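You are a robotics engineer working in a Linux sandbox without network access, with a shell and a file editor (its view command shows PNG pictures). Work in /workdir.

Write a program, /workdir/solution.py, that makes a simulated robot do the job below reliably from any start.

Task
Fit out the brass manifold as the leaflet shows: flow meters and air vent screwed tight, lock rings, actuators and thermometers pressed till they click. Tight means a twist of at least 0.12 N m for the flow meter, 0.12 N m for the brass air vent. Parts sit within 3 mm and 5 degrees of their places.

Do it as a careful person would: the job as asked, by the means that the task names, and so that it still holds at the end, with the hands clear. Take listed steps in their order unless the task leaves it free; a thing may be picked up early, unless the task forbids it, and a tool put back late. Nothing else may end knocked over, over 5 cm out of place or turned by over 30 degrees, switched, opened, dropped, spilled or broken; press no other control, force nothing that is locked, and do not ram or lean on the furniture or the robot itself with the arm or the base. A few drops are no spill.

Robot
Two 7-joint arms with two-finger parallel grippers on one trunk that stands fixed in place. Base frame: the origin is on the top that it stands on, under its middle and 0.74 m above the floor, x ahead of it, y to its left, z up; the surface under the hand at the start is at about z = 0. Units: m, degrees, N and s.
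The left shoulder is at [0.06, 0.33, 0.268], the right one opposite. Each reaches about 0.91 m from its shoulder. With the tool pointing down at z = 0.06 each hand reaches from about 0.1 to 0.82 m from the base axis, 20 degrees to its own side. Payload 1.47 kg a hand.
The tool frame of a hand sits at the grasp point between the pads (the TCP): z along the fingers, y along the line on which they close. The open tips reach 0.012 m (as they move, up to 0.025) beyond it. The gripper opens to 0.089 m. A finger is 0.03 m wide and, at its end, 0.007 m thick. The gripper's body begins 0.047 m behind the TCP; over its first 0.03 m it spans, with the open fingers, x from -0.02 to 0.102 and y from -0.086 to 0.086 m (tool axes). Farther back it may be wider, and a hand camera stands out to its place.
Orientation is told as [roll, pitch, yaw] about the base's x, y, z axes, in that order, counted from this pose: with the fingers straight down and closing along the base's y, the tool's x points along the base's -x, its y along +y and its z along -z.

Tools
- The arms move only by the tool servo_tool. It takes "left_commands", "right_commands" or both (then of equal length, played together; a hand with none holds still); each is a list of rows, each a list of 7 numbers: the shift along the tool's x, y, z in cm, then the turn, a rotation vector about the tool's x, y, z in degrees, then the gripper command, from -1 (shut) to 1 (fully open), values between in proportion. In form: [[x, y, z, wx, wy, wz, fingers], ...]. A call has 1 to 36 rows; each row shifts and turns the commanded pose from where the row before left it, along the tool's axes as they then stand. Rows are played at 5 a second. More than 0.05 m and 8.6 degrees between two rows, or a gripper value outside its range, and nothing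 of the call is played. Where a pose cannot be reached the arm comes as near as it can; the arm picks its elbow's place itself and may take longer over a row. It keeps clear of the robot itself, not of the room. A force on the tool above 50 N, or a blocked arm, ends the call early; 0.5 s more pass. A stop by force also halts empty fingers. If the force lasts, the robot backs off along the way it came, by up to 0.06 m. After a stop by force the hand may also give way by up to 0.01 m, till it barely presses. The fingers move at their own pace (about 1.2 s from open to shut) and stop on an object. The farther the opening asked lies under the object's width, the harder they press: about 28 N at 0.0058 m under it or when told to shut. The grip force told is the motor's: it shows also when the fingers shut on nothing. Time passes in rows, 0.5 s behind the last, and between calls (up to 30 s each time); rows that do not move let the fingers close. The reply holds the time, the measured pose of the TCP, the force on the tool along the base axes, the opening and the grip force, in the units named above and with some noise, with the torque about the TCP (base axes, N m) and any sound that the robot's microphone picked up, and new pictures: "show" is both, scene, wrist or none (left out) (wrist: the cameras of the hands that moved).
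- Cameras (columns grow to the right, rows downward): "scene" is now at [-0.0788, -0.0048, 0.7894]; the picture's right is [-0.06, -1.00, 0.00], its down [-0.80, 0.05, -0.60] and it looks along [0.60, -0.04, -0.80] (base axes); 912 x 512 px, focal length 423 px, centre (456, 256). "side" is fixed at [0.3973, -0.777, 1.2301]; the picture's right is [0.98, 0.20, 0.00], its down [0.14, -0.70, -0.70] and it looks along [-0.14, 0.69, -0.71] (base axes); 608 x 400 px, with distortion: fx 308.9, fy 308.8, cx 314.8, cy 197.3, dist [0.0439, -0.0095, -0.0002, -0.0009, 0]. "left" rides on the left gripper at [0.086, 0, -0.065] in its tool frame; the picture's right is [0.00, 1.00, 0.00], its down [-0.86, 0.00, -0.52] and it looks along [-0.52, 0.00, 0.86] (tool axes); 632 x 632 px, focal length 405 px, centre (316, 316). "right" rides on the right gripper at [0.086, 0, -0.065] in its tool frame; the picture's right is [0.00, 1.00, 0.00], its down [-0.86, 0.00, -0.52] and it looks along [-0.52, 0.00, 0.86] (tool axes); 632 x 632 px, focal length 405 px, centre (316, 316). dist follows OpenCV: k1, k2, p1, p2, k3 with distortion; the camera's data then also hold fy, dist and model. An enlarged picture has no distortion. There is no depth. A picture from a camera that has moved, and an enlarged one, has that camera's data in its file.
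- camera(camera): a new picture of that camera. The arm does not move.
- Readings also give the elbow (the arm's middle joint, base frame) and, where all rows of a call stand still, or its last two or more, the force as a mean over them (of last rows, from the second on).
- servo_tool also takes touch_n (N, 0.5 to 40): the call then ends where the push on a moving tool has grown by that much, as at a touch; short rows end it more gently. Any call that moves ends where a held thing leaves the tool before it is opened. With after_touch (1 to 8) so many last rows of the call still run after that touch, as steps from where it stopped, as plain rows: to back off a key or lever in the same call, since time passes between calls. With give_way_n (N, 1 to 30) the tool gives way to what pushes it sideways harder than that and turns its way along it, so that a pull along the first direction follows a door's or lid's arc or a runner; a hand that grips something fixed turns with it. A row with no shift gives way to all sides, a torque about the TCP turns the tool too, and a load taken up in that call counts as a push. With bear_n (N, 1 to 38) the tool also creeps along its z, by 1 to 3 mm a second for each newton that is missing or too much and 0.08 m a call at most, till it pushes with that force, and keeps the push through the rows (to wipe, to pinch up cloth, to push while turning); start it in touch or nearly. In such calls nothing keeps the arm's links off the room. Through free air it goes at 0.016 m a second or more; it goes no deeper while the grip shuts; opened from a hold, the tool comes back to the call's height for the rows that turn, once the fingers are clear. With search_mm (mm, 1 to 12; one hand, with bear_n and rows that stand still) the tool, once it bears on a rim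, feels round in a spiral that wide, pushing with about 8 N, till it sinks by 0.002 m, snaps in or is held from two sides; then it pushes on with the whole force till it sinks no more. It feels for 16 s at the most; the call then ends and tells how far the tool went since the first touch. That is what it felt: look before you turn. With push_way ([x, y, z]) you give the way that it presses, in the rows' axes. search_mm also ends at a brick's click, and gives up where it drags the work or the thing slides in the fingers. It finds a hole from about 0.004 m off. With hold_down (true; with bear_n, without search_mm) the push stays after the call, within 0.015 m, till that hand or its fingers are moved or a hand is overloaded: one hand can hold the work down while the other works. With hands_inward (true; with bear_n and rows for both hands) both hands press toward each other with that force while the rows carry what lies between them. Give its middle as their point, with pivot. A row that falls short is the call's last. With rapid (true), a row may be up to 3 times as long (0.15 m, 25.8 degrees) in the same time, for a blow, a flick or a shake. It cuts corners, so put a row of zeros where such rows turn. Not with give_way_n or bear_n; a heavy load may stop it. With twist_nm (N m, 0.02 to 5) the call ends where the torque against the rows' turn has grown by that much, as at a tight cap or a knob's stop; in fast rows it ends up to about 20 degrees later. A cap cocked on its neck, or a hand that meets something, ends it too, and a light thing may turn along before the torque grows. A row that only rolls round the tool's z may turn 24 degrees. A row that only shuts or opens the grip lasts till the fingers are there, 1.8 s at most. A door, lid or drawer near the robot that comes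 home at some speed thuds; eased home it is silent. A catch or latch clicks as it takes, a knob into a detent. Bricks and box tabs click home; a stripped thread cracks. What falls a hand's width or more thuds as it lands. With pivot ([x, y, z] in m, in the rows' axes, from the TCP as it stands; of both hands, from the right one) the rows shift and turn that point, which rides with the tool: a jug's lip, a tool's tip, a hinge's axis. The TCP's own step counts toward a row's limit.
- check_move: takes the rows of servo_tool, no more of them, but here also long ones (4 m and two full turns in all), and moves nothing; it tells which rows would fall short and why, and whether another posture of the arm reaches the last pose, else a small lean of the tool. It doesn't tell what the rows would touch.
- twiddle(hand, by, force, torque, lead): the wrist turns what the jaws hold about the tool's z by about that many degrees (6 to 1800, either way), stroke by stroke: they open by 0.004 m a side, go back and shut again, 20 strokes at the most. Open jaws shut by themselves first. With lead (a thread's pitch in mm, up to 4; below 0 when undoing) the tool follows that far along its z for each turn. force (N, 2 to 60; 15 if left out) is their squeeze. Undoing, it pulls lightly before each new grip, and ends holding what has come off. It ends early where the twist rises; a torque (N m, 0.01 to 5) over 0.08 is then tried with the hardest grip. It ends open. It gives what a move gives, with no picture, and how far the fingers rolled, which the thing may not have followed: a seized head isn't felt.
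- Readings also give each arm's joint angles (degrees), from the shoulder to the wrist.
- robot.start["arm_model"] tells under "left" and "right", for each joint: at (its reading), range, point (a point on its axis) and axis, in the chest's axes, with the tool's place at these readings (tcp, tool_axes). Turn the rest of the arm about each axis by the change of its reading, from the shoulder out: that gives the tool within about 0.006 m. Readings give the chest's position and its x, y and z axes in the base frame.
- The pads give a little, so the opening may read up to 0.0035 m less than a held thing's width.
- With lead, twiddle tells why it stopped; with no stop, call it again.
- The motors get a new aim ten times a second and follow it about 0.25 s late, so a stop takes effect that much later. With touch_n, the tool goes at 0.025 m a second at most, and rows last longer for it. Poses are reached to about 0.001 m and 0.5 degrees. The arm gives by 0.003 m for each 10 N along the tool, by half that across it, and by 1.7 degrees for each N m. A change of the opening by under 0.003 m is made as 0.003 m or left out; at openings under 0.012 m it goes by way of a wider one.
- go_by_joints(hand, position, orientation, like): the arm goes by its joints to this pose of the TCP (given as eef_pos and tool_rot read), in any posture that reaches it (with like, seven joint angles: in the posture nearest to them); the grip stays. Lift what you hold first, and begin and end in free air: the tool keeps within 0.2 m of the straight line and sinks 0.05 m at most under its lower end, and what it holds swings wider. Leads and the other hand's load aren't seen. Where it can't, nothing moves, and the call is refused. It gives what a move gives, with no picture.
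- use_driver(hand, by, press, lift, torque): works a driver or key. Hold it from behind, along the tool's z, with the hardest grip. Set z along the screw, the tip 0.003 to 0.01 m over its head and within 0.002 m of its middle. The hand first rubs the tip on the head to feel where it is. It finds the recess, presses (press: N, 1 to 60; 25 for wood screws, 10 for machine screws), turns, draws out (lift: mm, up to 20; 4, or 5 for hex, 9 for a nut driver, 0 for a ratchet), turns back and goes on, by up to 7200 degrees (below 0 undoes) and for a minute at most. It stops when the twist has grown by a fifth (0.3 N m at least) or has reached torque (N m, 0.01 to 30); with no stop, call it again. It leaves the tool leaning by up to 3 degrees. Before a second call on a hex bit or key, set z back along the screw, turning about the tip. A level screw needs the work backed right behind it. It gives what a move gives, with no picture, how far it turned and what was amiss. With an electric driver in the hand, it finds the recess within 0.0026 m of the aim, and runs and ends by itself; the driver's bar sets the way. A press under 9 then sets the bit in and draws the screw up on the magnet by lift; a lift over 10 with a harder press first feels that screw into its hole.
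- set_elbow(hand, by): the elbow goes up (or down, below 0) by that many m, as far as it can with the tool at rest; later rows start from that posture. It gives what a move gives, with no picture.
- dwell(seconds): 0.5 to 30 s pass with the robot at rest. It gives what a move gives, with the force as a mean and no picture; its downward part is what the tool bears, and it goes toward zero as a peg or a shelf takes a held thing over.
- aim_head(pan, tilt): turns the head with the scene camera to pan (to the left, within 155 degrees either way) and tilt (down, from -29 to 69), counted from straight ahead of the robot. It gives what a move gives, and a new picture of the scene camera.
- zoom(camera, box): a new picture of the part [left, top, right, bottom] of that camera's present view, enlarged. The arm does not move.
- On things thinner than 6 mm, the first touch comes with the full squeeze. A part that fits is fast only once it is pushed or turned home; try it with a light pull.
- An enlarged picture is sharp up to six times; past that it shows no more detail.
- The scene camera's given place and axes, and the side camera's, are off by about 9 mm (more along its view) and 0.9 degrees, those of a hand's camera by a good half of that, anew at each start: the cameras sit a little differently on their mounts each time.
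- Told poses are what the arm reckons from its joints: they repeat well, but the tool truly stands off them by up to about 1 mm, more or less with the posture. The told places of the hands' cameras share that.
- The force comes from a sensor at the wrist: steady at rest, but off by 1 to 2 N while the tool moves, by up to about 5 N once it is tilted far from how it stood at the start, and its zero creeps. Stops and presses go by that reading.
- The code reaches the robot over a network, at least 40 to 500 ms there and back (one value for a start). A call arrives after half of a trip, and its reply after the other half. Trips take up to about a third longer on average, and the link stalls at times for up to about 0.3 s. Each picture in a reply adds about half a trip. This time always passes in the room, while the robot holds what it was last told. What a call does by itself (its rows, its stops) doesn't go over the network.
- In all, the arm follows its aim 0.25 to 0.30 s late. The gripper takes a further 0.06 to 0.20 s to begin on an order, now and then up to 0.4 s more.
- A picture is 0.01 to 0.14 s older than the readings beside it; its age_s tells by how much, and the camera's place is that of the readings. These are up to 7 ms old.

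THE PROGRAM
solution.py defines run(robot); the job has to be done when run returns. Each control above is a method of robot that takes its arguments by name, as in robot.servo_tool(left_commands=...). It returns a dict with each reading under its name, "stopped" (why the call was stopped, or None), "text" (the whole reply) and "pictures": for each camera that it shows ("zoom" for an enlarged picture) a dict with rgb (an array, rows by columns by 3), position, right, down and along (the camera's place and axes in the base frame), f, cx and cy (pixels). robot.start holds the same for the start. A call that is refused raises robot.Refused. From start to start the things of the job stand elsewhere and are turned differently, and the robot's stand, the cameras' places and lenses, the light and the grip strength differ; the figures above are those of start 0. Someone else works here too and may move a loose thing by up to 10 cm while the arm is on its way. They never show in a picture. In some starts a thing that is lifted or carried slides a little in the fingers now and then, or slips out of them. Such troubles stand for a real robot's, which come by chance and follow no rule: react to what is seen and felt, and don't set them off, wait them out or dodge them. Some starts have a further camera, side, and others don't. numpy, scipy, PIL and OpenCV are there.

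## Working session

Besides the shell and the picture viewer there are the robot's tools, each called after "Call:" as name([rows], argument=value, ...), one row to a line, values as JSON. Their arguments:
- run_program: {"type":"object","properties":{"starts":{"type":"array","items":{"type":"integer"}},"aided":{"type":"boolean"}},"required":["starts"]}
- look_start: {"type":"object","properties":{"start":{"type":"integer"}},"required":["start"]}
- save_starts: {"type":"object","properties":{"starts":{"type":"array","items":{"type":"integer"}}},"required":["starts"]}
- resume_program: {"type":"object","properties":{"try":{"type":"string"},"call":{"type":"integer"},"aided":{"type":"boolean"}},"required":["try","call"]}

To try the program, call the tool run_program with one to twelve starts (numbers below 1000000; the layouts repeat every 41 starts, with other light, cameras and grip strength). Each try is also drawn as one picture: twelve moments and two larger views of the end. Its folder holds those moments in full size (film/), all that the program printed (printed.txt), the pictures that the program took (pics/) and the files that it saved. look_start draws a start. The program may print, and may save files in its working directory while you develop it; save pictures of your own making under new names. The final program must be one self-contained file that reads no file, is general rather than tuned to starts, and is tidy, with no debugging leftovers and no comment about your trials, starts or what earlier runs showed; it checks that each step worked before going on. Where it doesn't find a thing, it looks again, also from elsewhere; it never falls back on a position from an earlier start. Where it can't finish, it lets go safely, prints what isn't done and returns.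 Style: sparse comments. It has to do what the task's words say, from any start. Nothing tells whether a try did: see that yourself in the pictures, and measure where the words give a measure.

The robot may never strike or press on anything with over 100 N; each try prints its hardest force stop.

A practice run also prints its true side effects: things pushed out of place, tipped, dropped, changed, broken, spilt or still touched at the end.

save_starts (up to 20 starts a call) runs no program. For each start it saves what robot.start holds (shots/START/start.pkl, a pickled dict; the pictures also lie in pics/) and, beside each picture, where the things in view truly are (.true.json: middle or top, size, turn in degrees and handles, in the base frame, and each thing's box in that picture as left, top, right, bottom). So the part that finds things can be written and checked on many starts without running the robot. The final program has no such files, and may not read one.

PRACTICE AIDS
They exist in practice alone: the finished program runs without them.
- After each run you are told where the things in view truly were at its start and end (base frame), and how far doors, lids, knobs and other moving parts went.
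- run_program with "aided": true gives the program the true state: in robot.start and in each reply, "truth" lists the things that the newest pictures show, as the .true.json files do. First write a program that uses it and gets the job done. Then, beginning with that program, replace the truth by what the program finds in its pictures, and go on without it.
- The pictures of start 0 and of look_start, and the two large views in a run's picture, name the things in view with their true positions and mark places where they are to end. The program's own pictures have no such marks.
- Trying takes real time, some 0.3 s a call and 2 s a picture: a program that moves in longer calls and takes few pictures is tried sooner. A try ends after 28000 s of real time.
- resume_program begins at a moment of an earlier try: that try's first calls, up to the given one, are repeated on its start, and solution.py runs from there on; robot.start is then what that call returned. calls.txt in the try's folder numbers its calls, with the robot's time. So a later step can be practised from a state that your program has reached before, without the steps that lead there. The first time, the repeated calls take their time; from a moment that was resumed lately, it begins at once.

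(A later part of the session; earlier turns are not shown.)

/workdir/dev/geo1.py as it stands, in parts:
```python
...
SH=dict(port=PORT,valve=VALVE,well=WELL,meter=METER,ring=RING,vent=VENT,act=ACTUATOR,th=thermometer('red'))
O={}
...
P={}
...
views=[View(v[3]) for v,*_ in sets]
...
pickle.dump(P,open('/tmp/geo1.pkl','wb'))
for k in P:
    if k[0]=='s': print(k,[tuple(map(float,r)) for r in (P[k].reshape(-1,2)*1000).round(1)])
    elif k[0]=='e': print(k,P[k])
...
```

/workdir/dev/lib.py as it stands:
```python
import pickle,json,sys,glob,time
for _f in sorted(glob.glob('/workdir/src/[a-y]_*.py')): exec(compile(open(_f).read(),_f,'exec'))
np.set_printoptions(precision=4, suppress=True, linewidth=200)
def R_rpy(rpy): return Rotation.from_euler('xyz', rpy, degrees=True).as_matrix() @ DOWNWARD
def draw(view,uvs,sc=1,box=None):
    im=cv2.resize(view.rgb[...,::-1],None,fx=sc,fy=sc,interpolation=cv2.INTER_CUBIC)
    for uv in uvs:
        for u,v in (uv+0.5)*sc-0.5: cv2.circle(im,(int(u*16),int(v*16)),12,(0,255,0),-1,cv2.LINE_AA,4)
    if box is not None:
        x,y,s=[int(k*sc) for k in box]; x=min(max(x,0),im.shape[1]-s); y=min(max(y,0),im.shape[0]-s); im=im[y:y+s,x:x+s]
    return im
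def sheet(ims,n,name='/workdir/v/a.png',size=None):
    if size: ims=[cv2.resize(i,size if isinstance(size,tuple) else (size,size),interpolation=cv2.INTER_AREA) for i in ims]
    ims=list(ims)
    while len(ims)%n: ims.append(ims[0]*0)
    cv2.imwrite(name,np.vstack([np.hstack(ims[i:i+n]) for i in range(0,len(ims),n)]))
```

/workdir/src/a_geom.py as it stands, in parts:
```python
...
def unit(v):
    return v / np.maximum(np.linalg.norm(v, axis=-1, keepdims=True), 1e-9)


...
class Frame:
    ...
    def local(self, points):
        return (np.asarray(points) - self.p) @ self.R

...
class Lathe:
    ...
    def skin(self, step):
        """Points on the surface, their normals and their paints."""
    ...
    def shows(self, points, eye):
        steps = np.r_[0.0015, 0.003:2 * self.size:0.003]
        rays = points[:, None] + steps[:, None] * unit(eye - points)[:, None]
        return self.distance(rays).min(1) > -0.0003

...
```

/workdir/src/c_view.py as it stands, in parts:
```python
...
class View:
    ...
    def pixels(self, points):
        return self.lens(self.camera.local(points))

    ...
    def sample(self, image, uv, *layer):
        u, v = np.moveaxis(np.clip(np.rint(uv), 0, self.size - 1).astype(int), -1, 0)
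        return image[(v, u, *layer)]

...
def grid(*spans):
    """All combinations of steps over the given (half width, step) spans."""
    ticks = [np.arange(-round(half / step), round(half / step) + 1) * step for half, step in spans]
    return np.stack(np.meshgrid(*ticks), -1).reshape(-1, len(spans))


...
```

View /workdir/v/a.png

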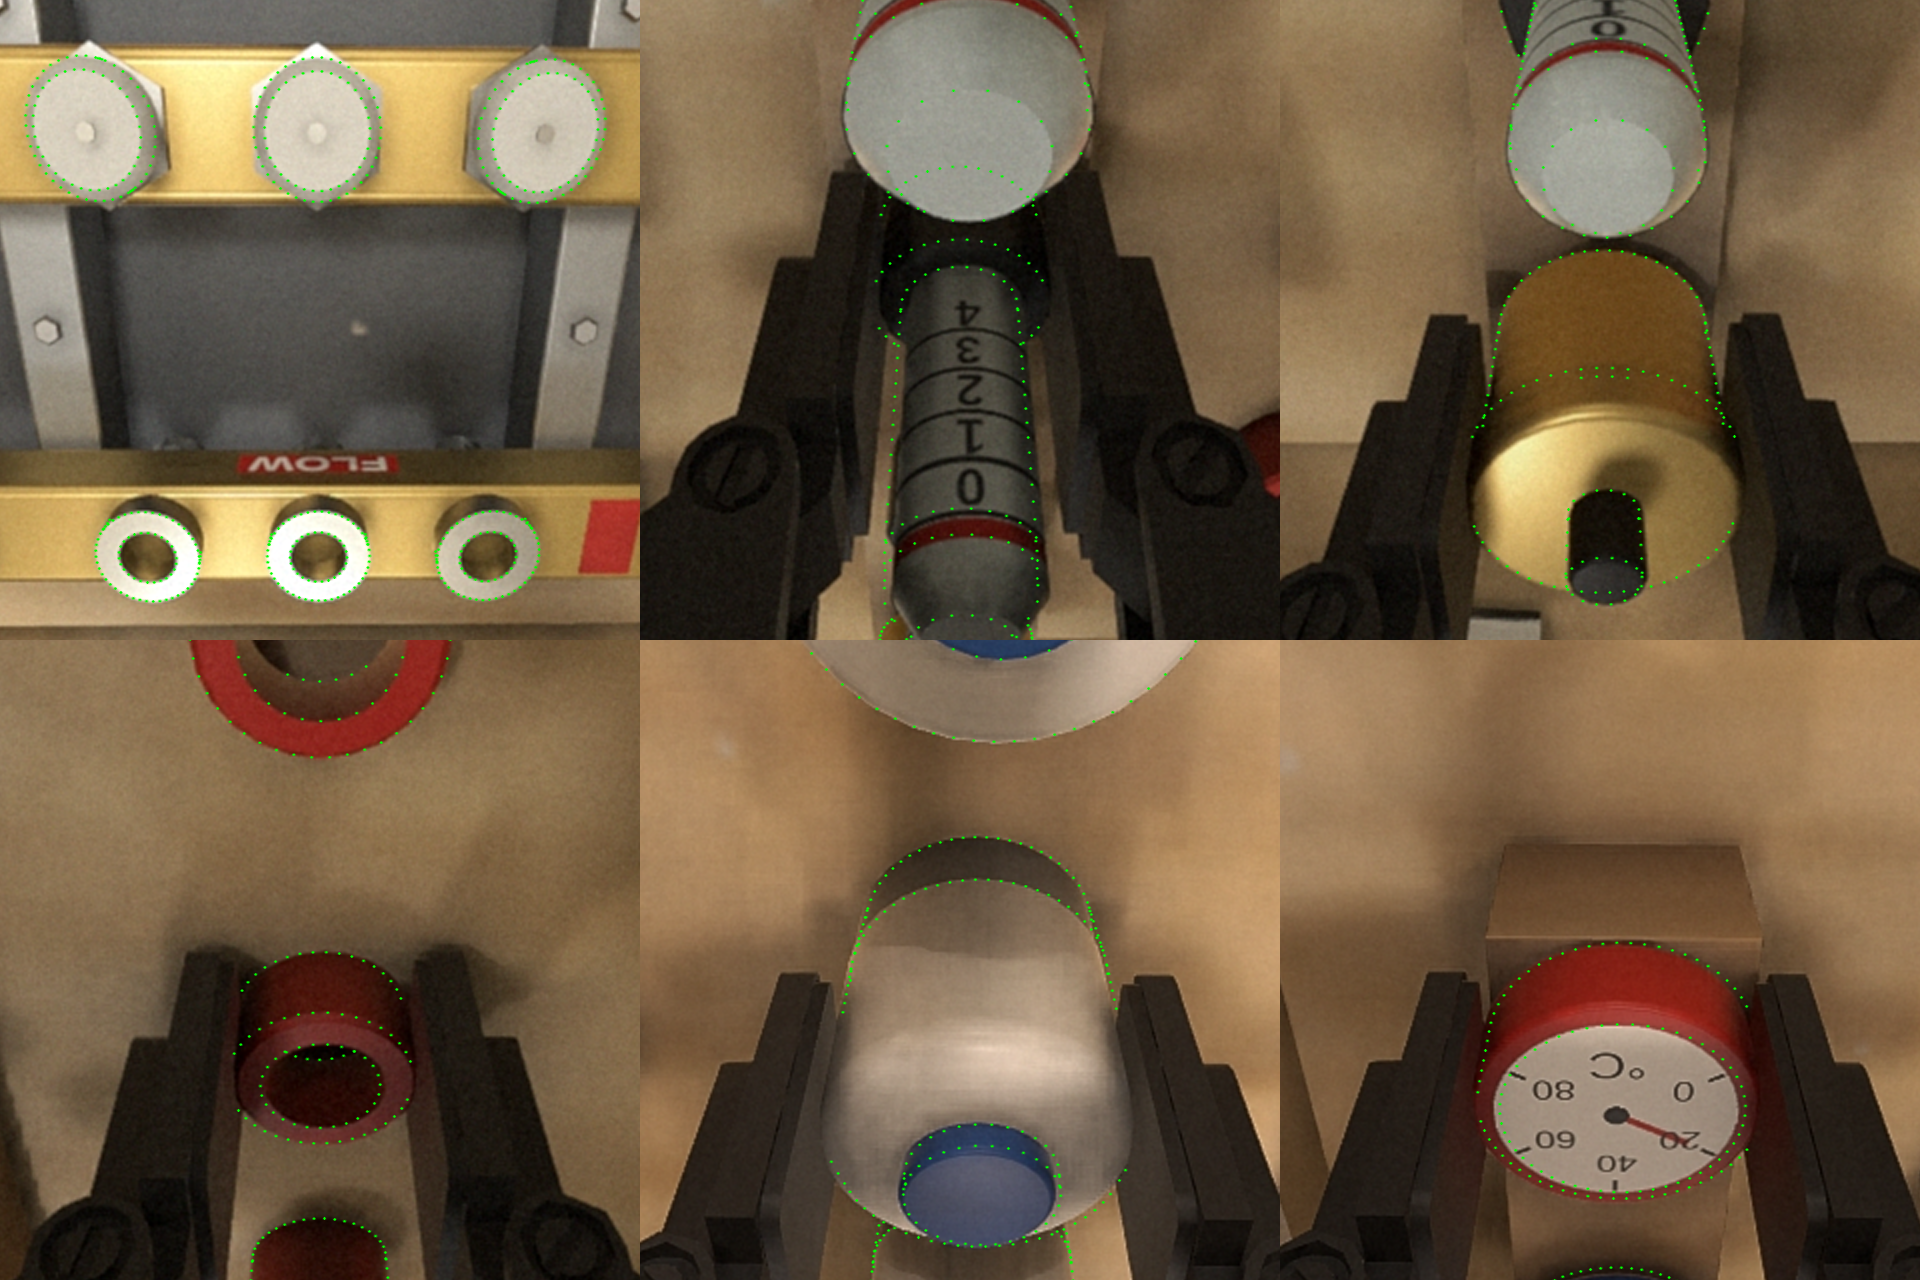

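```bash
cd /workdir; cat > dev/geo2.py <<'E'
import sys; sys.argv=['x','[1.5]']
exec(open('/workdir/dev/geo1.py').read().split("for k in P:\n    if k[0]=='s': print")[0])
n=len(sets); cal=range(n-26,n-10)
def ortho(i,z,x0,x1,y0,y1,res):
    X,Y=np.meshgrid(np.arange(x1,x0,-res),np.arange(y1,y0,-res),indexing='ij')
    uv=views[i].pixels(np.stack([X+0.47,Y,X*0+z],-1)).astype('f4')
    return cv2.remap(views[i].rgb,uv,None,cv2.INTER_LINEAR),X,Y
for nm,cx in(('red',-0.055),('blue',0.055)):
  for z in (0.092,0.0935,0.095):
    R=[]
    for i in cal:
        im,X,Y=ortho(i,z,cx-.02,cx+.02,-.105,-.07,.0002); f=im.astype(float)+1
        m=(f[...,0]>1.9*f[...,1]) if nm=='red' else f[...,2]>1.1*f[...,0]
        if m.sum()>7000: R.append([X[m].mean(),Y[m].mean(),X[m].std()*12**.5,Y[m].std()*12**.5])
    print(nm,z,len(R),np.median(R,0)*1000,np.std(R,0)*1000)
ims=[]
for i,z in((n-26+1,.093),(n-26+2,.093),(n-26+1,.016),(n-26+2,.016),(n-26+7,.026),(n-26+15,.038)):
    y0={n-25:-.2,n-24:-.1,n-19:-.4,n-11:.1}[i]
    im,X,Y=ortho(i,z,-.15,.15,y0,y0+.3,.0005); im=im[...,::-1].copy()
    for k in np.arange(0,601,40):
        cv2.line(im,(k,0),(k,600),(0,255,0),1) if 0 else None
        for l in np.arange(20,601,40): cv2.circle(im,(k,l),1,(0,255,0),-1)
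        cv2.putText(im,str(round((y0+.3)*1000-k/2)),(k-12,12),0,.35,(0,255,255)); cv2.putText(im,str(round(140-k/2)),(0,k+24),0,.35,(0,255,255))
    cv2.putText(im,f'z={z}',(250,590),0,.6,(0,255,255)); ims.append(im[:600,:600])
sheet(ims,3)
E
python3 dev/geo2.py
```

```text
1.5 0.18802076578137691
red 0.092 14 [-53.4848 -88.5536  25.5791  15.7286] [0.5144 0.9309 0.407  0.822 ]
red 0.0935 14 [-52.4987 -87.9423  25.3286  15.547 ] [0.8302 1.4327 0.3683 1.2413]
red 0.095 14 [-51.5571 -87.2857  25.0926  15.4355] [1.1354 1.9353 0.356  1.73  ]
blue 0.092 12 [ 54.8855 -88.8405  25.3509  15.4413] [0.4552 0.886  0.164  0.1599]
blue 0.0935 12 [ 54.9624 -88.4162  25.0867  15.3422] [0.7311 1.4148 0.1727 0.1576]
blue 0.095 12 [ 55.0329 -87.9321  24.8579  15.1879] [1.0212 1.9515 0.157  0.1783]
```

View /workdir/v/a.png

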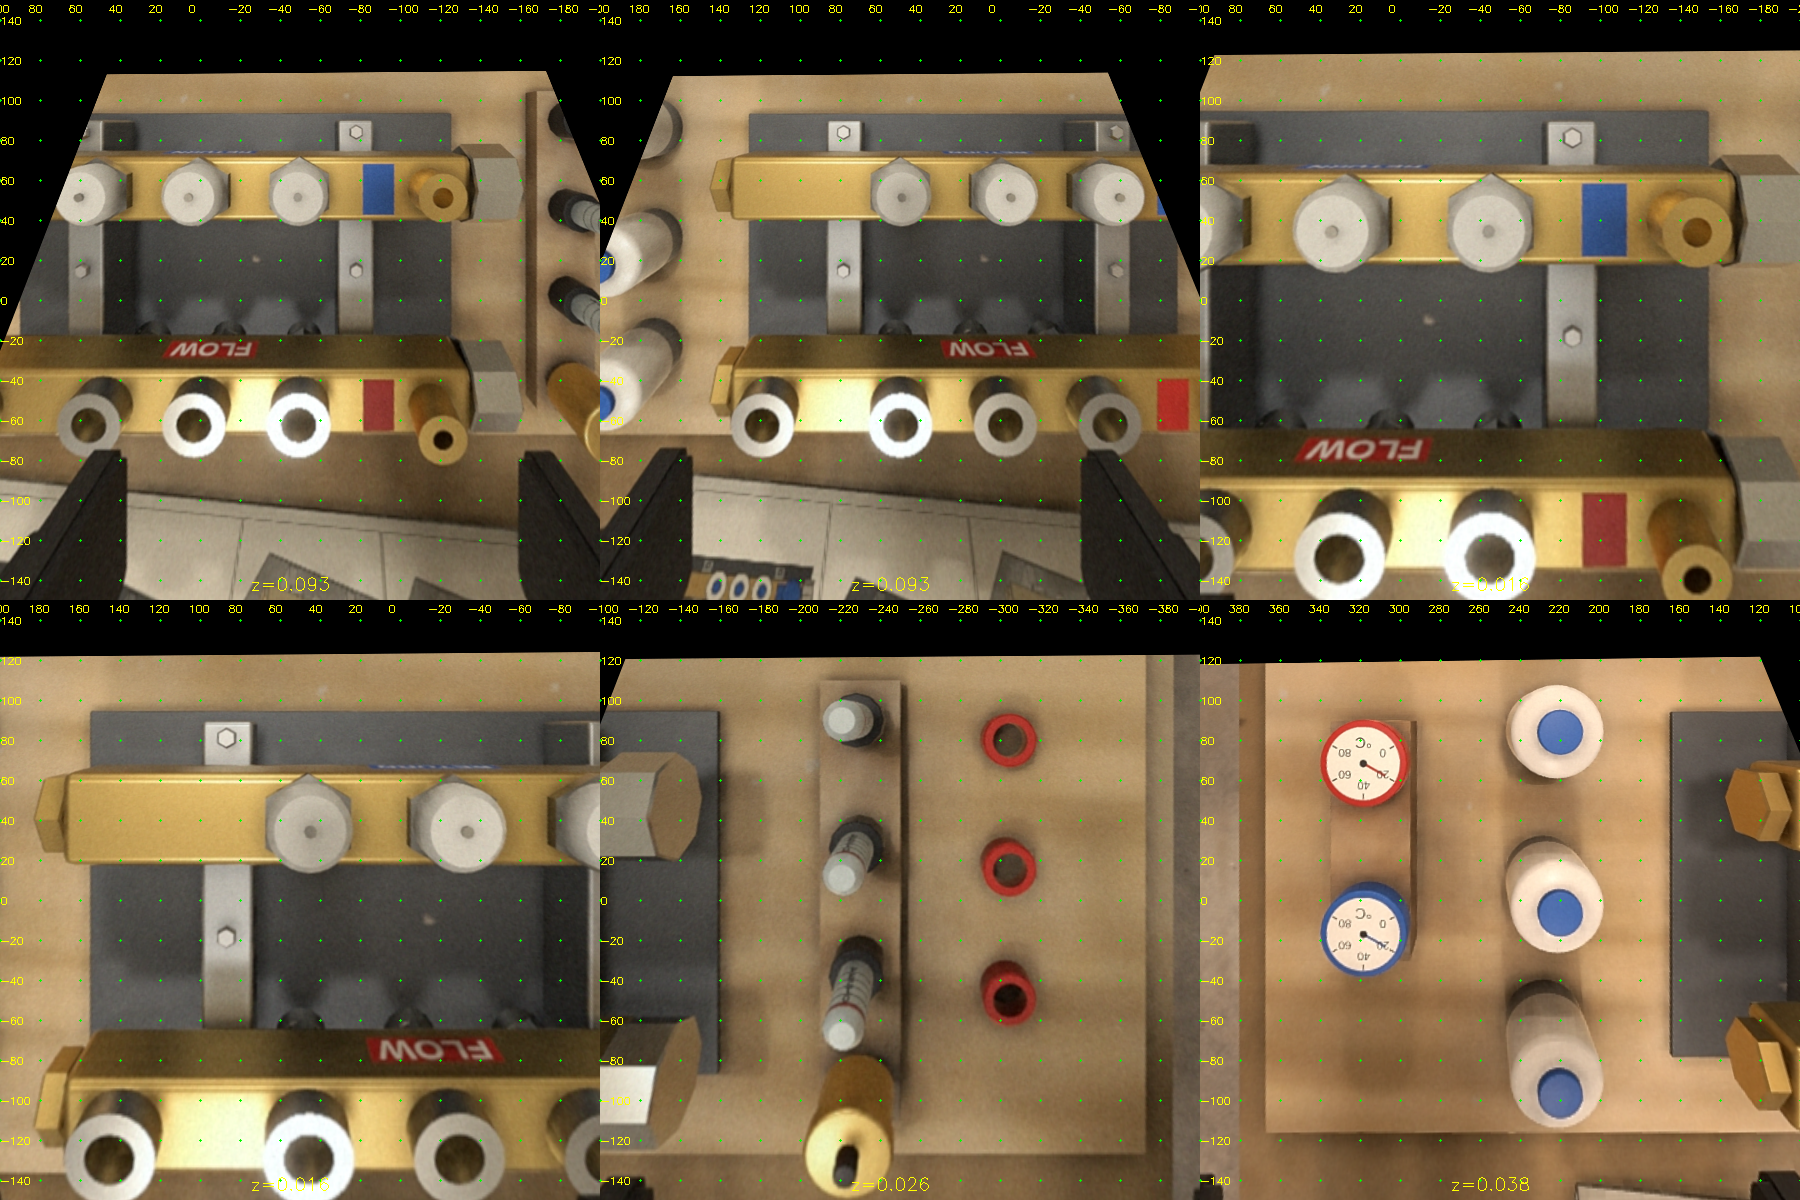

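```bash
cd /workdir; grep -v "truth" runs/008_start3/printed.txt | sed -e 's/ q \[.*//; s/ gf .*//' | cut -c1-260 | sed -n 1,75p | grep -v "^    >> \[\] {'stopped': None}" | cut -c1-230 | head -70
```

```text
meter gripped right t 23.4 p [0.5, -0.2303, 0.0547] r [0.0, -0.1, -179.9] F [-0.3, -0.3, 0.2] M [0.02, -0.05, 0.0] w 0.0256
lift right t 25.4 p [0.5001, -0.2291, 0.0951] r [0.0, -0.1, -179.9] F [0.2, 0.1, -0.3] M [-0.01, 0.01, 0.0] w 0.0256
    >> ["right joints allow a turn about the tool's z of: [160.0, -190.0]"] {'stopped': None, "right joints allow a turn about the tool's z of": [160.0, -190.0]}
over right t 34.7 p [0.415, -0.0005, 0.146] r [-0.2, 0.0, -90.1] F [-0.1, 0.1, -0.7] M [-0.02, -0.02, 0.0] w 0.0256
STOPPED stopped in row 11 (right hand): the force on the tool changed by as much as was asked; the commanded pose now lies on the row's line, as far along as the tool got
creep right t 40.1 p [0.4147, -0.0005, 0.1372] r [-0.1, 0.2, -90.0] F [-0.3, -0.4, -0.3] M [0.07, -0.05, 0.0] w 0.0256
    >> ["right joints allow a turn about the tool's z of: [220.0, -130.0]", "stopped in row 11 (right hand): the force on the tool changed by as much as was asked; the commanded pose now lies on the row's line, as far along as the
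twiddle right t 62.9 p [0.4147, -0.0009, 0.1339] r [0.1, 0.0, 90.1] F [-0.4, 0.2, -0.1] M [-0.02, -0.06, 0.01] w 0.0384
    >> ['fingers rolled: 360.0', 'strokes: 3'] {'stopped': None, 'fingers rolled': 360.0, 'strokes': 3}
twiddle right t 132.3 p [0.4147, -0.0005, 0.1298] r [0.5, 0.8, -108.6] F [-0.2, -0.4, 0.2] M [0.06, -0.03, 0.01] w 0.0384
    >> ['fingers rolled: 768.0', 'strokes: 7', 'stopped: the twist at the wrist rose to the torque asked for'] {'stopped': 'the twist at the wrist rose to the torque asked for', 'fingers rolled': 768.0, 'strokes': 7}
twiddle right t 145.7 p [0.4145, -0.0008, 0.1297] r [0.4, 0.7, -113.3] F [0.1, -0.1, 0.6] M [0.01, 0.01, 0.0] w 0.0384
    >> ['fingers rolled: 1.0', 'strokes: 2', 'stopped: the twist at the wrist rose to the torque asked for'] {'stopped': 'the twist at the wrist rose to the torque asked for', 'fingers rolled': 1.0, 'strokes': 2}
ring gripped right t 163.1 p [0.4846, -0.305, 0.0383] r [0.1, 0.0, 180.0] F [-0.2, -0.2, 0.3] M [0.05, -0.04, 0.01] w 0.0268
lift right t 165.2 p [0.4854, -0.3053, 0.079] r [-0.4, -0.2, 180.0] F [-0.3, -0.1, 0.0] M [0.02, -0.04, 0.0] w 0.0268
    >> ["right joints allow a turn about the tool's z of: [170.0, -180.0]"] {'stopped': None, "right joints allow a turn about the tool's z of": [170.0, -180.0]}
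over right t 174.1 p [0.4142, -0.0005, 0.1896] r [0.3, -0.1, -90.3] F [-0.5, -0.4, 0.6] M [0.06, -0.07, 0.01] w 0.0268
STOPPED stopped in row 26 (right hand): the force on the tool changed by as much as was asked; the commanded pose now lies on the row's line, as far along as the tool got
creep right t 182.4 p [0.4148, -0.0007, 0.1449] r [0.3, -0.1, -90.3] F [-0.9, -0.9, 1.0] M [0.05, -0.05, 0.01] w 0.0268
    >> ["right joints allow a turn about the tool's z of: [220.0, -130.0]", "stopped in row 26 (right hand): the force on the tool changed by as much as was asked; the commanded pose now lies on the row's line, as far along as the
creep right t 184.5 p [0.4149, -0.0006, 0.1449] r [0.3, -0.1, -90.3] F [-1.9, -1.9, 4.3] M [0.03, -0.01, 0.01] w 0.0268
    >> ["right joints allow a turn about the tool's z of: [220.0, -130.0]"] {'stopped': None, "right joints allow a turn about the tool's z of": [220.0, -130.0]}
creep right t 185.9 p [0.415, -0.0005, 0.1448] r [0.3, -0.1, -90.3] F [-3.6, -3.3, 8.1] M [0.0, 0.03, 0.01] w 0.0268
    >> ["right joints allow a turn about the tool's z of: [220.0, -130.0]"] {'stopped': None, "right joints allow a turn about the tool's z of": [220.0, -130.0]}
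creep right t 187.3 p [0.4152, -0.0004, 0.1447] r [0.3, -0.1, -90.3] F [-5.1, -4.8, 12.0] M [-0.05, 0.07, 0.01] w 0.0268
    >> ["right joints allow a turn about the tool's z of: [220.0, -130.0]"] {'stopped': None, "right joints allow a turn about the tool's z of": [220.0, -130.0]}
creep right t 188.8 p [0.4153, -0.0003, 0.1447] r [0.4, -0.1, -90.3] F [-6.9, -6.4, 16.0] M [-0.08, 0.11, 0.01] w 0.0268
    >> ["right joints allow a turn about the tool's z of: [220.0, -130.0]"] {'stopped': None, "right joints allow a turn about the tool's z of": [220.0, -130.0]}
creep right t 190.1 p [0.4153, -0.0002, 0.1446] r [0.4, -0.2, -90.3] F [-8.5, -7.9, 19.9] M [-0.13, 0.15, 0.01] w 0.0268
    >> ["right joints allow a turn about the tool's z of: [220.0, -170.0]"] {'stopped': None, "right joints allow a turn about the tool's z of": [220.0, -170.0]}
creep right t 191.5 p [0.415, -0.0007, 0.1433] r [0.3, -0.1, -90.3] F [-9.3, -8.2, 22.0] M [-0.13, 0.17, 0.0] w 0.0268
    >> ["right joints allow a turn about the tool's z of: [220.0, -170.0]", 'heard: snap'] {'stopped': None, "right joints allow a turn about the tool's z of": [220.0, -170.0], 'heard': 'snap'}
vent gripped right t 210.1 p [0.3805, -0.2306, 0.0643] r [0.3, 0.2, 180.0] F [-0.1, -0.2, 0.5] M [0.04, -0.03, 0.01] w 0.0376
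lift right t 212.0 p [0.3794, -0.2296, 0.104] r [-0.2, 0.1, 180.0] F [-0.2, -0.2, -1.4] M [0.02, -0.04, 0.0] w 0.0376
    >> ["right joints allow a turn about the tool's z of: [200.0, -200.0]"] {'stopped': None, "right joints allow a turn about the tool's z of": [200.0, -200.0]}
over right t 221.2 p [0.4154, 0.1143, 0.1553] r [0.0, 0.1, -90.2] F [-0.2, -0.4, -1.0] M [0.07, -0.04, 0.0] w 0.0376
STOPPED stopped in row 12 (right hand): the force on the tool changed by as much as was asked; the commanded pose now lies on the row's line, as far along as the tool got
creep right t 226.7 p [0.4148, 0.116, 0.1451] r [-0.1, 0.2, -90.1] F [-0.2, 2.6, -2.2] M [0.05, -0.03, 0.01] w 0.0368
    >> ["right joints allow a turn about the tool's z of: [220.0, -170.0]", "stopped in row 12 (right hand): the force on the tool changed by as much as was asked; the commanded pose now lies on the row's line, as far along as the
twiddle right t 301.2 p [0.4146, 0.1153, 0.1415] r [0.6, -0.6, 147.2] F [-0.7, -0.2, 0.0] M [0.03, -0.1, 0.0] w 0.0552
    >> ['fingers rolled: 1050.0', 'strokes: 8', 'stopped: the twist at the wrist rose to the torque asked for'] {'stopped': 'the twist at the wrist rose to the torque asked for', 'fingers rolled': 1050.0, 'strokes': 8}
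twiddle right t 314.8 p [0.4144, 0.1155, 0.1416] r [0.6, -0.6, 143.4] F [-0.5, -0.6, 0.0] M [0.09, -0.08, 0.0] w 0.0552
    >> ['fingers rolled: 1.0', 'strokes: 2', 'stopped: the twist at the wrist rose to the torque asked for'] {'stopped': 'the twist at the wrist rose to the torque asked for', 'fingers rolled': 1.0, 'strokes': 2}
act gripped left t 332.1 p [0.4751, 0.2254, 0.0569] r [-0.2, 0.0, -179.8] F [0.3, 0.6, 0.6] M [-0.1, 0.04, 0.03] w 0.0428
lift left t 334.2 p [0.4748, 0.2251, 0.0979] r [0.0, -0.4, 179.7] F [0.5, 0.5, -1.1] M [-0.08, 0.07, 0.03] w 0.0428
    >> ["left joints allow a turn about the tool's z of: [190.0, -160.0]"] {'stopped': None, "left joints allow a turn about the tool's z of": [190.0, -160.0]}
over left t 343.7 p [0.5243, -0.0001, 0.1589] r [0.0, 0.0, 90.0] F [0.2, 0.3, -0.6] M [-0.05, 0.02, 0.02] w 0.0428
STOPPED stopped in row 19 (left hand): the force on the tool changed by as much as was asked; the commanded pose now lies on the row's line, as far along as the tool got
creep left t 350.6 p [0.5251, -0.0, 0.1412] r [0.0, 0.0, 90.0] F [0.2, 0.4, 0.3] M [-0.09, -0.01, 0.03] w 0.0428
    >> ["left joints allow a turn about the tool's z of: [150.0, -240.0]", "stopped in row 19 (left hand): the force on the tool changed by as much as was asked; the commanded pose now lies on the row's line, as far along as the t
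creep left t 352.6 p [0.5253, -0.0004, 0.1412] r [-0.1, 0.0, 90.0] F [0.0, 1.1, 3.6] M [-0.07, 0.08, 0.03] w 0.0428
    >> ["left joints allow a turn about the tool's z of: [150.0, -240.0]"] {'stopped': None, "left joints allow a turn about the tool's z of": [150.0, -240.0]}
creep left t 354.1 p [0.5253, -0.0005, 0.1411] r [-0.3, 0.0, 90.0] F [0.7, 1.0, 5.8] M [-0.01, 0.07, 0.03] w 0.0428
    >> ["left joints allow a turn about the tool's z of: [150.0, -240.0]"] {'stopped': None, "left joints allow a turn about the tool's z of": [150.0, -240.0]}
creep left t 355.5 p [0.5253, -0.0003, 0.1412] r [-0.3, 0.0, 90.0] F [-0.5, 2.2, 9.3] M [0.01, 0.14, 0.03] w 0.0428
    >> ["left joints allow a turn about the tool's z of: [150.0, -240.0]"] {'stopped': None, "left joints allow a turn about the tool's z of": [150.0, -240.0]}
creep left t 357.0 p [0.5254, -0.0003, 0.1412] r [-0.3, 0.0, 90.0] F [-1.9, 3.3, 12.4] M [0.06, 0.22, 0.03] w 0.0428
    >> ["left joints allow a turn about the tool's z of: [150.0, -240.0]"] {'stopped': None, "left joints allow a turn about the tool's z of": [150.0, -240.0]}
creep left t 358.3 p [0.5256, -0.0004, 0.1411] r [-0.3, 0.0, 90.0] F [-3.8, 4.8, 16.1] M [0.08, 0.28, 0.03] w 0.0428
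    >> ["left joints allow a turn about the tool's z of: [150.0, -240.0]"] {'stopped': None, "left joints allow a turn about the tool's z of": [150.0, -240.0]}
creep left t 359.7 p [0.5257, -0.0004, 0.1411] r [-0.2, 0.0, 90.0] F [-4.5, 5.2, 17.7] M [0.11, 0.28, 0.03] w 0.0428
    >> ["left joints allow a turn about the tool's z of: [150.0, -240.0]"] {'stopped': None, "left joints allow a turn about the tool's z of": [150.0, -240.0]}
therm gripped left t 376.0 p [0.5392, 0.3144, 0.0629] r [0.1, -0.2, 180.0] F [0.6, 0.5, 0.9] M [-0.09, 0.09, 0.02] w 0.0408
lift left t 378.1 p [0.5397, 0.3155, 0.1043] r [0.1, 0.0, 180.0] F [0.4, 0.6, -0.1] M [-0.11, 0.07, 0.02] w 0.0408
    >> ["left joints allow a turn about the tool's z of: [180.0, -180.0]"] {'stopped': None, "left joints allow a turn about the tool's z of": [180.0, -180.0]}
over left t 387.4 p [0.4145, -0.1152, 0.1569] r [-0.3, -0.2, 90.0] F [0.6, 0.6, 0.1] M [-0.11, 0.1, 0.02] w 0.0408
STOPPED stopped in row 13 (left hand): the force on the tool changed by as much as was asked; the commanded pose now lies on the row's line, as far along as the tool got
creep left t 393.1 p [0.4153, -0.1152, 0.147] r [-0.3, -0.2, 90.0] F [0.8, 0.9, 0.3] M [-0.15, 0.04, 0.01] w 0.0408
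    >> ["left joints allow a turn about the tool's z of: [170.0, -220.0]", "stopped in row 13 (left hand): the force on the tool changed by as much as was asked; the commanded pose now lies on the row's line, as far along as the t
creep left t 395.3 p [0.4153, -0.1152, 0.147] r [-0.3, -0.3, 90.0] F [-0.7, 2.3, 3.7] M [-0.06, 0.08, 0.01] w 0.0408
```

```bash
cd /workdir; cat > dev/geo3.py <<'E'
import sys; sys.argv=['x','[1.5]']
exec(open('/workdir/dev/geo1.py').read().split("for k in P:\n    if k[0]=='s': print")[0])
St={}
def feats(vw,pts):
    c=np.log(vw.sample(vw.image,vw.pixels(pts))+8); return np.c_[c.mean(1),c[:,0]-c[:,1],c[:,2]-c[:,1]]
for i,(v,e,w,ns) in enumerate(sets):
    vw=views[i]; sol={m:(SH[O[m][0]],Frame(P['o'+m])) for m in ns}
    g=grid((.13,.01),(.37,.01)); g=g[(abs(g[:,0])>.1)|(abs(g[:,1])>.16)]; g=np.c_[g,g[:,0]*0+.012]+[.47,0,0]
    g=g[vw.shows(g,sol.values())]
    if len(g)<20: continue
    f=feats(vw,g); ref=np.median(f,0); St.setdefault('wood',[]).append(f-ref); St.setdefault('ref',[]).append(ref[None])
    g=grid((.09,.01),(.06,.01)); g=np.c_[g,g[:,0]*0+.016]+[.47,0,0]; g=g[vw.shows(g,sol.values())]; St.setdefault('plate',[]).append(feats(vw,g)-ref)
    for m,(sh,F) in sol.items():
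        p,nr,pa=sh.skin(.003); eye=F.local(vw.camera.p); k=(nr*unit(eye-p)).sum(1)>.3; p,pa=p[k],pa[k]; k=sh.shows(p,eye); p,pa=p[k],pa[k]
        k=vw.shows(F(p),[s for n,s in sol.items() if n!=m]); p,pa=p[k],pa[k]
        for a in set(pa): St.setdefault((O[m][0] if m!='th0' else 'thb')+' '+a,[]).append(feats(vw,F(p[pa==a]))-ref)
for k,v in sorted(St.items()):
    v=np.vstack(v); q=np.percentile(v,[10,50,90],axis=0); print(f'{k:14s}',len(v),'L',q[:,0].round(2),'cr',q[:,1].round(2),'cb',q[:,2].round(2))
E
python3 dev/geo3.py; grep -o "^[a-z]* [a-z]* *[a-z]* t [0-9.]*\|q \[.*\]" runs/008_start3/printed.txt | grep "q \[" | awk 'NR%4==1' | head -12; python3 -c "
import pickle;s=pickle.load(open('shots/8/start.pkl','rb'));print(s['left_eef_pos'],s['right_eef_pos'],s['left_tool_rot'],s['left_joint angles'],s['right_joint angles'])"; tail -5 runs/009_start8/printed.txt | cut -c1-300
```

```text
1.5 0.18651460111143991
act any        2499 L [-0.92 -0.72 -0.45] cr [-0.08 -0.05 -0.  ] cb [0.03 0.11 0.17]
act blue       1787 L [-0.52 -0.29 -0.14] cr [-0.69 -0.56 -0.28] cb [0.55 0.76 0.81]
act white      11695 L [-0.23  0.04  0.44] cr [-0.14 -0.09 -0.05] cb [0.1  0.16 0.23]
meter black    2497 L [-1.55 -1.27 -0.8 ] cr [-0.14 -0.04  0.04] cb [-0.    0.12  0.24]
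meter brass    7 L [-1.68 -1.23 -1.06] cr [-0.14 -0.11 -0.03] cb [0.11 0.21 0.22]
meter grey     3931 L [-0.41 -0.11  0.34] cr [-0.18 -0.15 -0.1 ] cb [0.17 0.22 0.25]
meter red      218 L [-0.86 -0.57 -0.27] cr [-0.01  0.21  0.57] cb [0.11 0.17 0.21]
plate          3421 L [-0.96 -0.59 -0.27] cr [-0.17 -0.14 -0.1 ] cb [0.18 0.26 0.29]
port any       4360 L [-0.12  0.09  0.63] cr [-0.19 -0.11 -0.09] cb [0.15 0.18 0.31]
port brass     2720 L [-1.04 -0.69 -0.31] cr [-0.07  0.03  0.07] cb [-0.3  -0.17  0.13]
ref            42 L [4.81 4.91 4.97] cr [0.17 0.18 0.24] cb [-0.35 -0.32 -0.31]
ring red       4163 L [-1.48 -0.84 -0.41] cr [0.37 0.79 0.99] cb [-0.11  0.02  0.17]
th red         1426 L [-1.04 -0.59 -0.15] cr [0.35 0.8  1.02] cb [-0.04  0.07  0.19]
th white       1322 L [0.27 0.49 0.53] cr [-0.16 -0.14 -0.09] cb [0.21 0.23 0.24]
thb red        1525 L [-0.79 -0.42 -0.13] cr [-0.54 -0.43 -0.2 ] cb [0.48 0.7  0.76]
thb white      1415 L [0.25 0.47 0.52] cr [-0.18 -0.14 -0.11] cb [0.2  0.23 0.28]
valve white    5709 L [-0.06  0.32  0.44] cr [-0.14 -0.13 -0.11] cb [0.18 0.22 0.23]
vent black     364 L [-1.61 -0.96 -0.57] cr [-0.14 -0.06  0.09] cb [-0.22  0.12  0.25]
vent brass     3968 L [-0.76 -0.55  0.06] cr [-0.01  0.13  0.18] cb [-0.5  -0.33 -0.11]
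well brass     2539 L [-0.97 -0.41 -0.03] cr [0.02 0.12 0.27] cb [-0.65 -0.31 -0.23]
wood           15549 L [-0.43  0.    0.15] cr [-0.03  0.    0.04] cb [-0.05  0.    0.06]
q [8.2, 13.4, 4.5, 132.4, -1.8, 34.3, 13.9]
q [36.7, 9.4, 6.3, 121.9, -1.3, 48.7, 133.7]
q [-0.5, 6.1, 3.6, 137.0, 0.0, 37.0, 3.2]
q [22.6, 9.0, 21.0, 121.3, -4.5, 50.3, -43.5]
q [22.6, 9.0, 21.0, 121.5, -4.6, 50.0, -43.4]
q [28.1, 25.9, 27.3, 99.7, -13.5, 57.5, -29.5]
q [8.7, 4.1, 5.5, 135.7, -0.4, 40.6, 14.1]
q [20.7, 24.7, 17.1, 100.1, -8.7, 56.2, -48.9]
q [20.7, 24.9, 17.1, 99.8, -8.7, 56.4, -48.8]
q [30.8, 25.3, 24.2, 99.5, -12.4, 57.8, -30.4]
q [30.8, 25.4, 24.2, 99.7, -12.5, 57.4, -30.3]
[0.4633, 0.2516, 0.3112] [0.4336, -0.33, 0.3111] [-0.1, 0.0, 0.1] [93.5, -39.6, -61.2, 114.9, -33.9, 87.3, -139.2] [67.0, -37.4, -50.1, 122.1, -27.8, 84.7, -153.8]
124.9 white actuator [  0.  -1. -19.] 0 w0.0429 | [  1.   0. -18.] 0 w0.0429 | [  0.  -0. -19.] 0 w0.0429 | [  0.   0. -19.] 0 w0.0429 | [  0.   0. -19.] 0 w0.0429
137.8 white actuator [ -1.   0. -18.] 0 w0.0429 | [ -1.  -0. -19.] 0 w0.0429 | [ -1.   0. -19.] 0 w0.0429 | [ -1.  -0. -18.] 0 w0.0429 | [ -1.   0. -18.] 0 w0.0429
151.0 red thermometer [  0.   0. -28.] 0 w0.041 | [ -0.   0. -28.] 0 w0.041 | [  0.   0. -28.] 0 w0.041 | [  1.   0. -28.] 0 w0.041 | [ -0.  -0. -28.] 0 w0.041
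164.9 blue thermometer [  1.  -0. -28.] 0 w0.041 | [  0.   0. -28.] 0 w0.041 | [  0.  -1. -27.] 1 w0.041 | [  1.   0. -27.] 0 w0.041 | [  0.  -1. -28.] 0 w0.041
real 228.7412612438202
```

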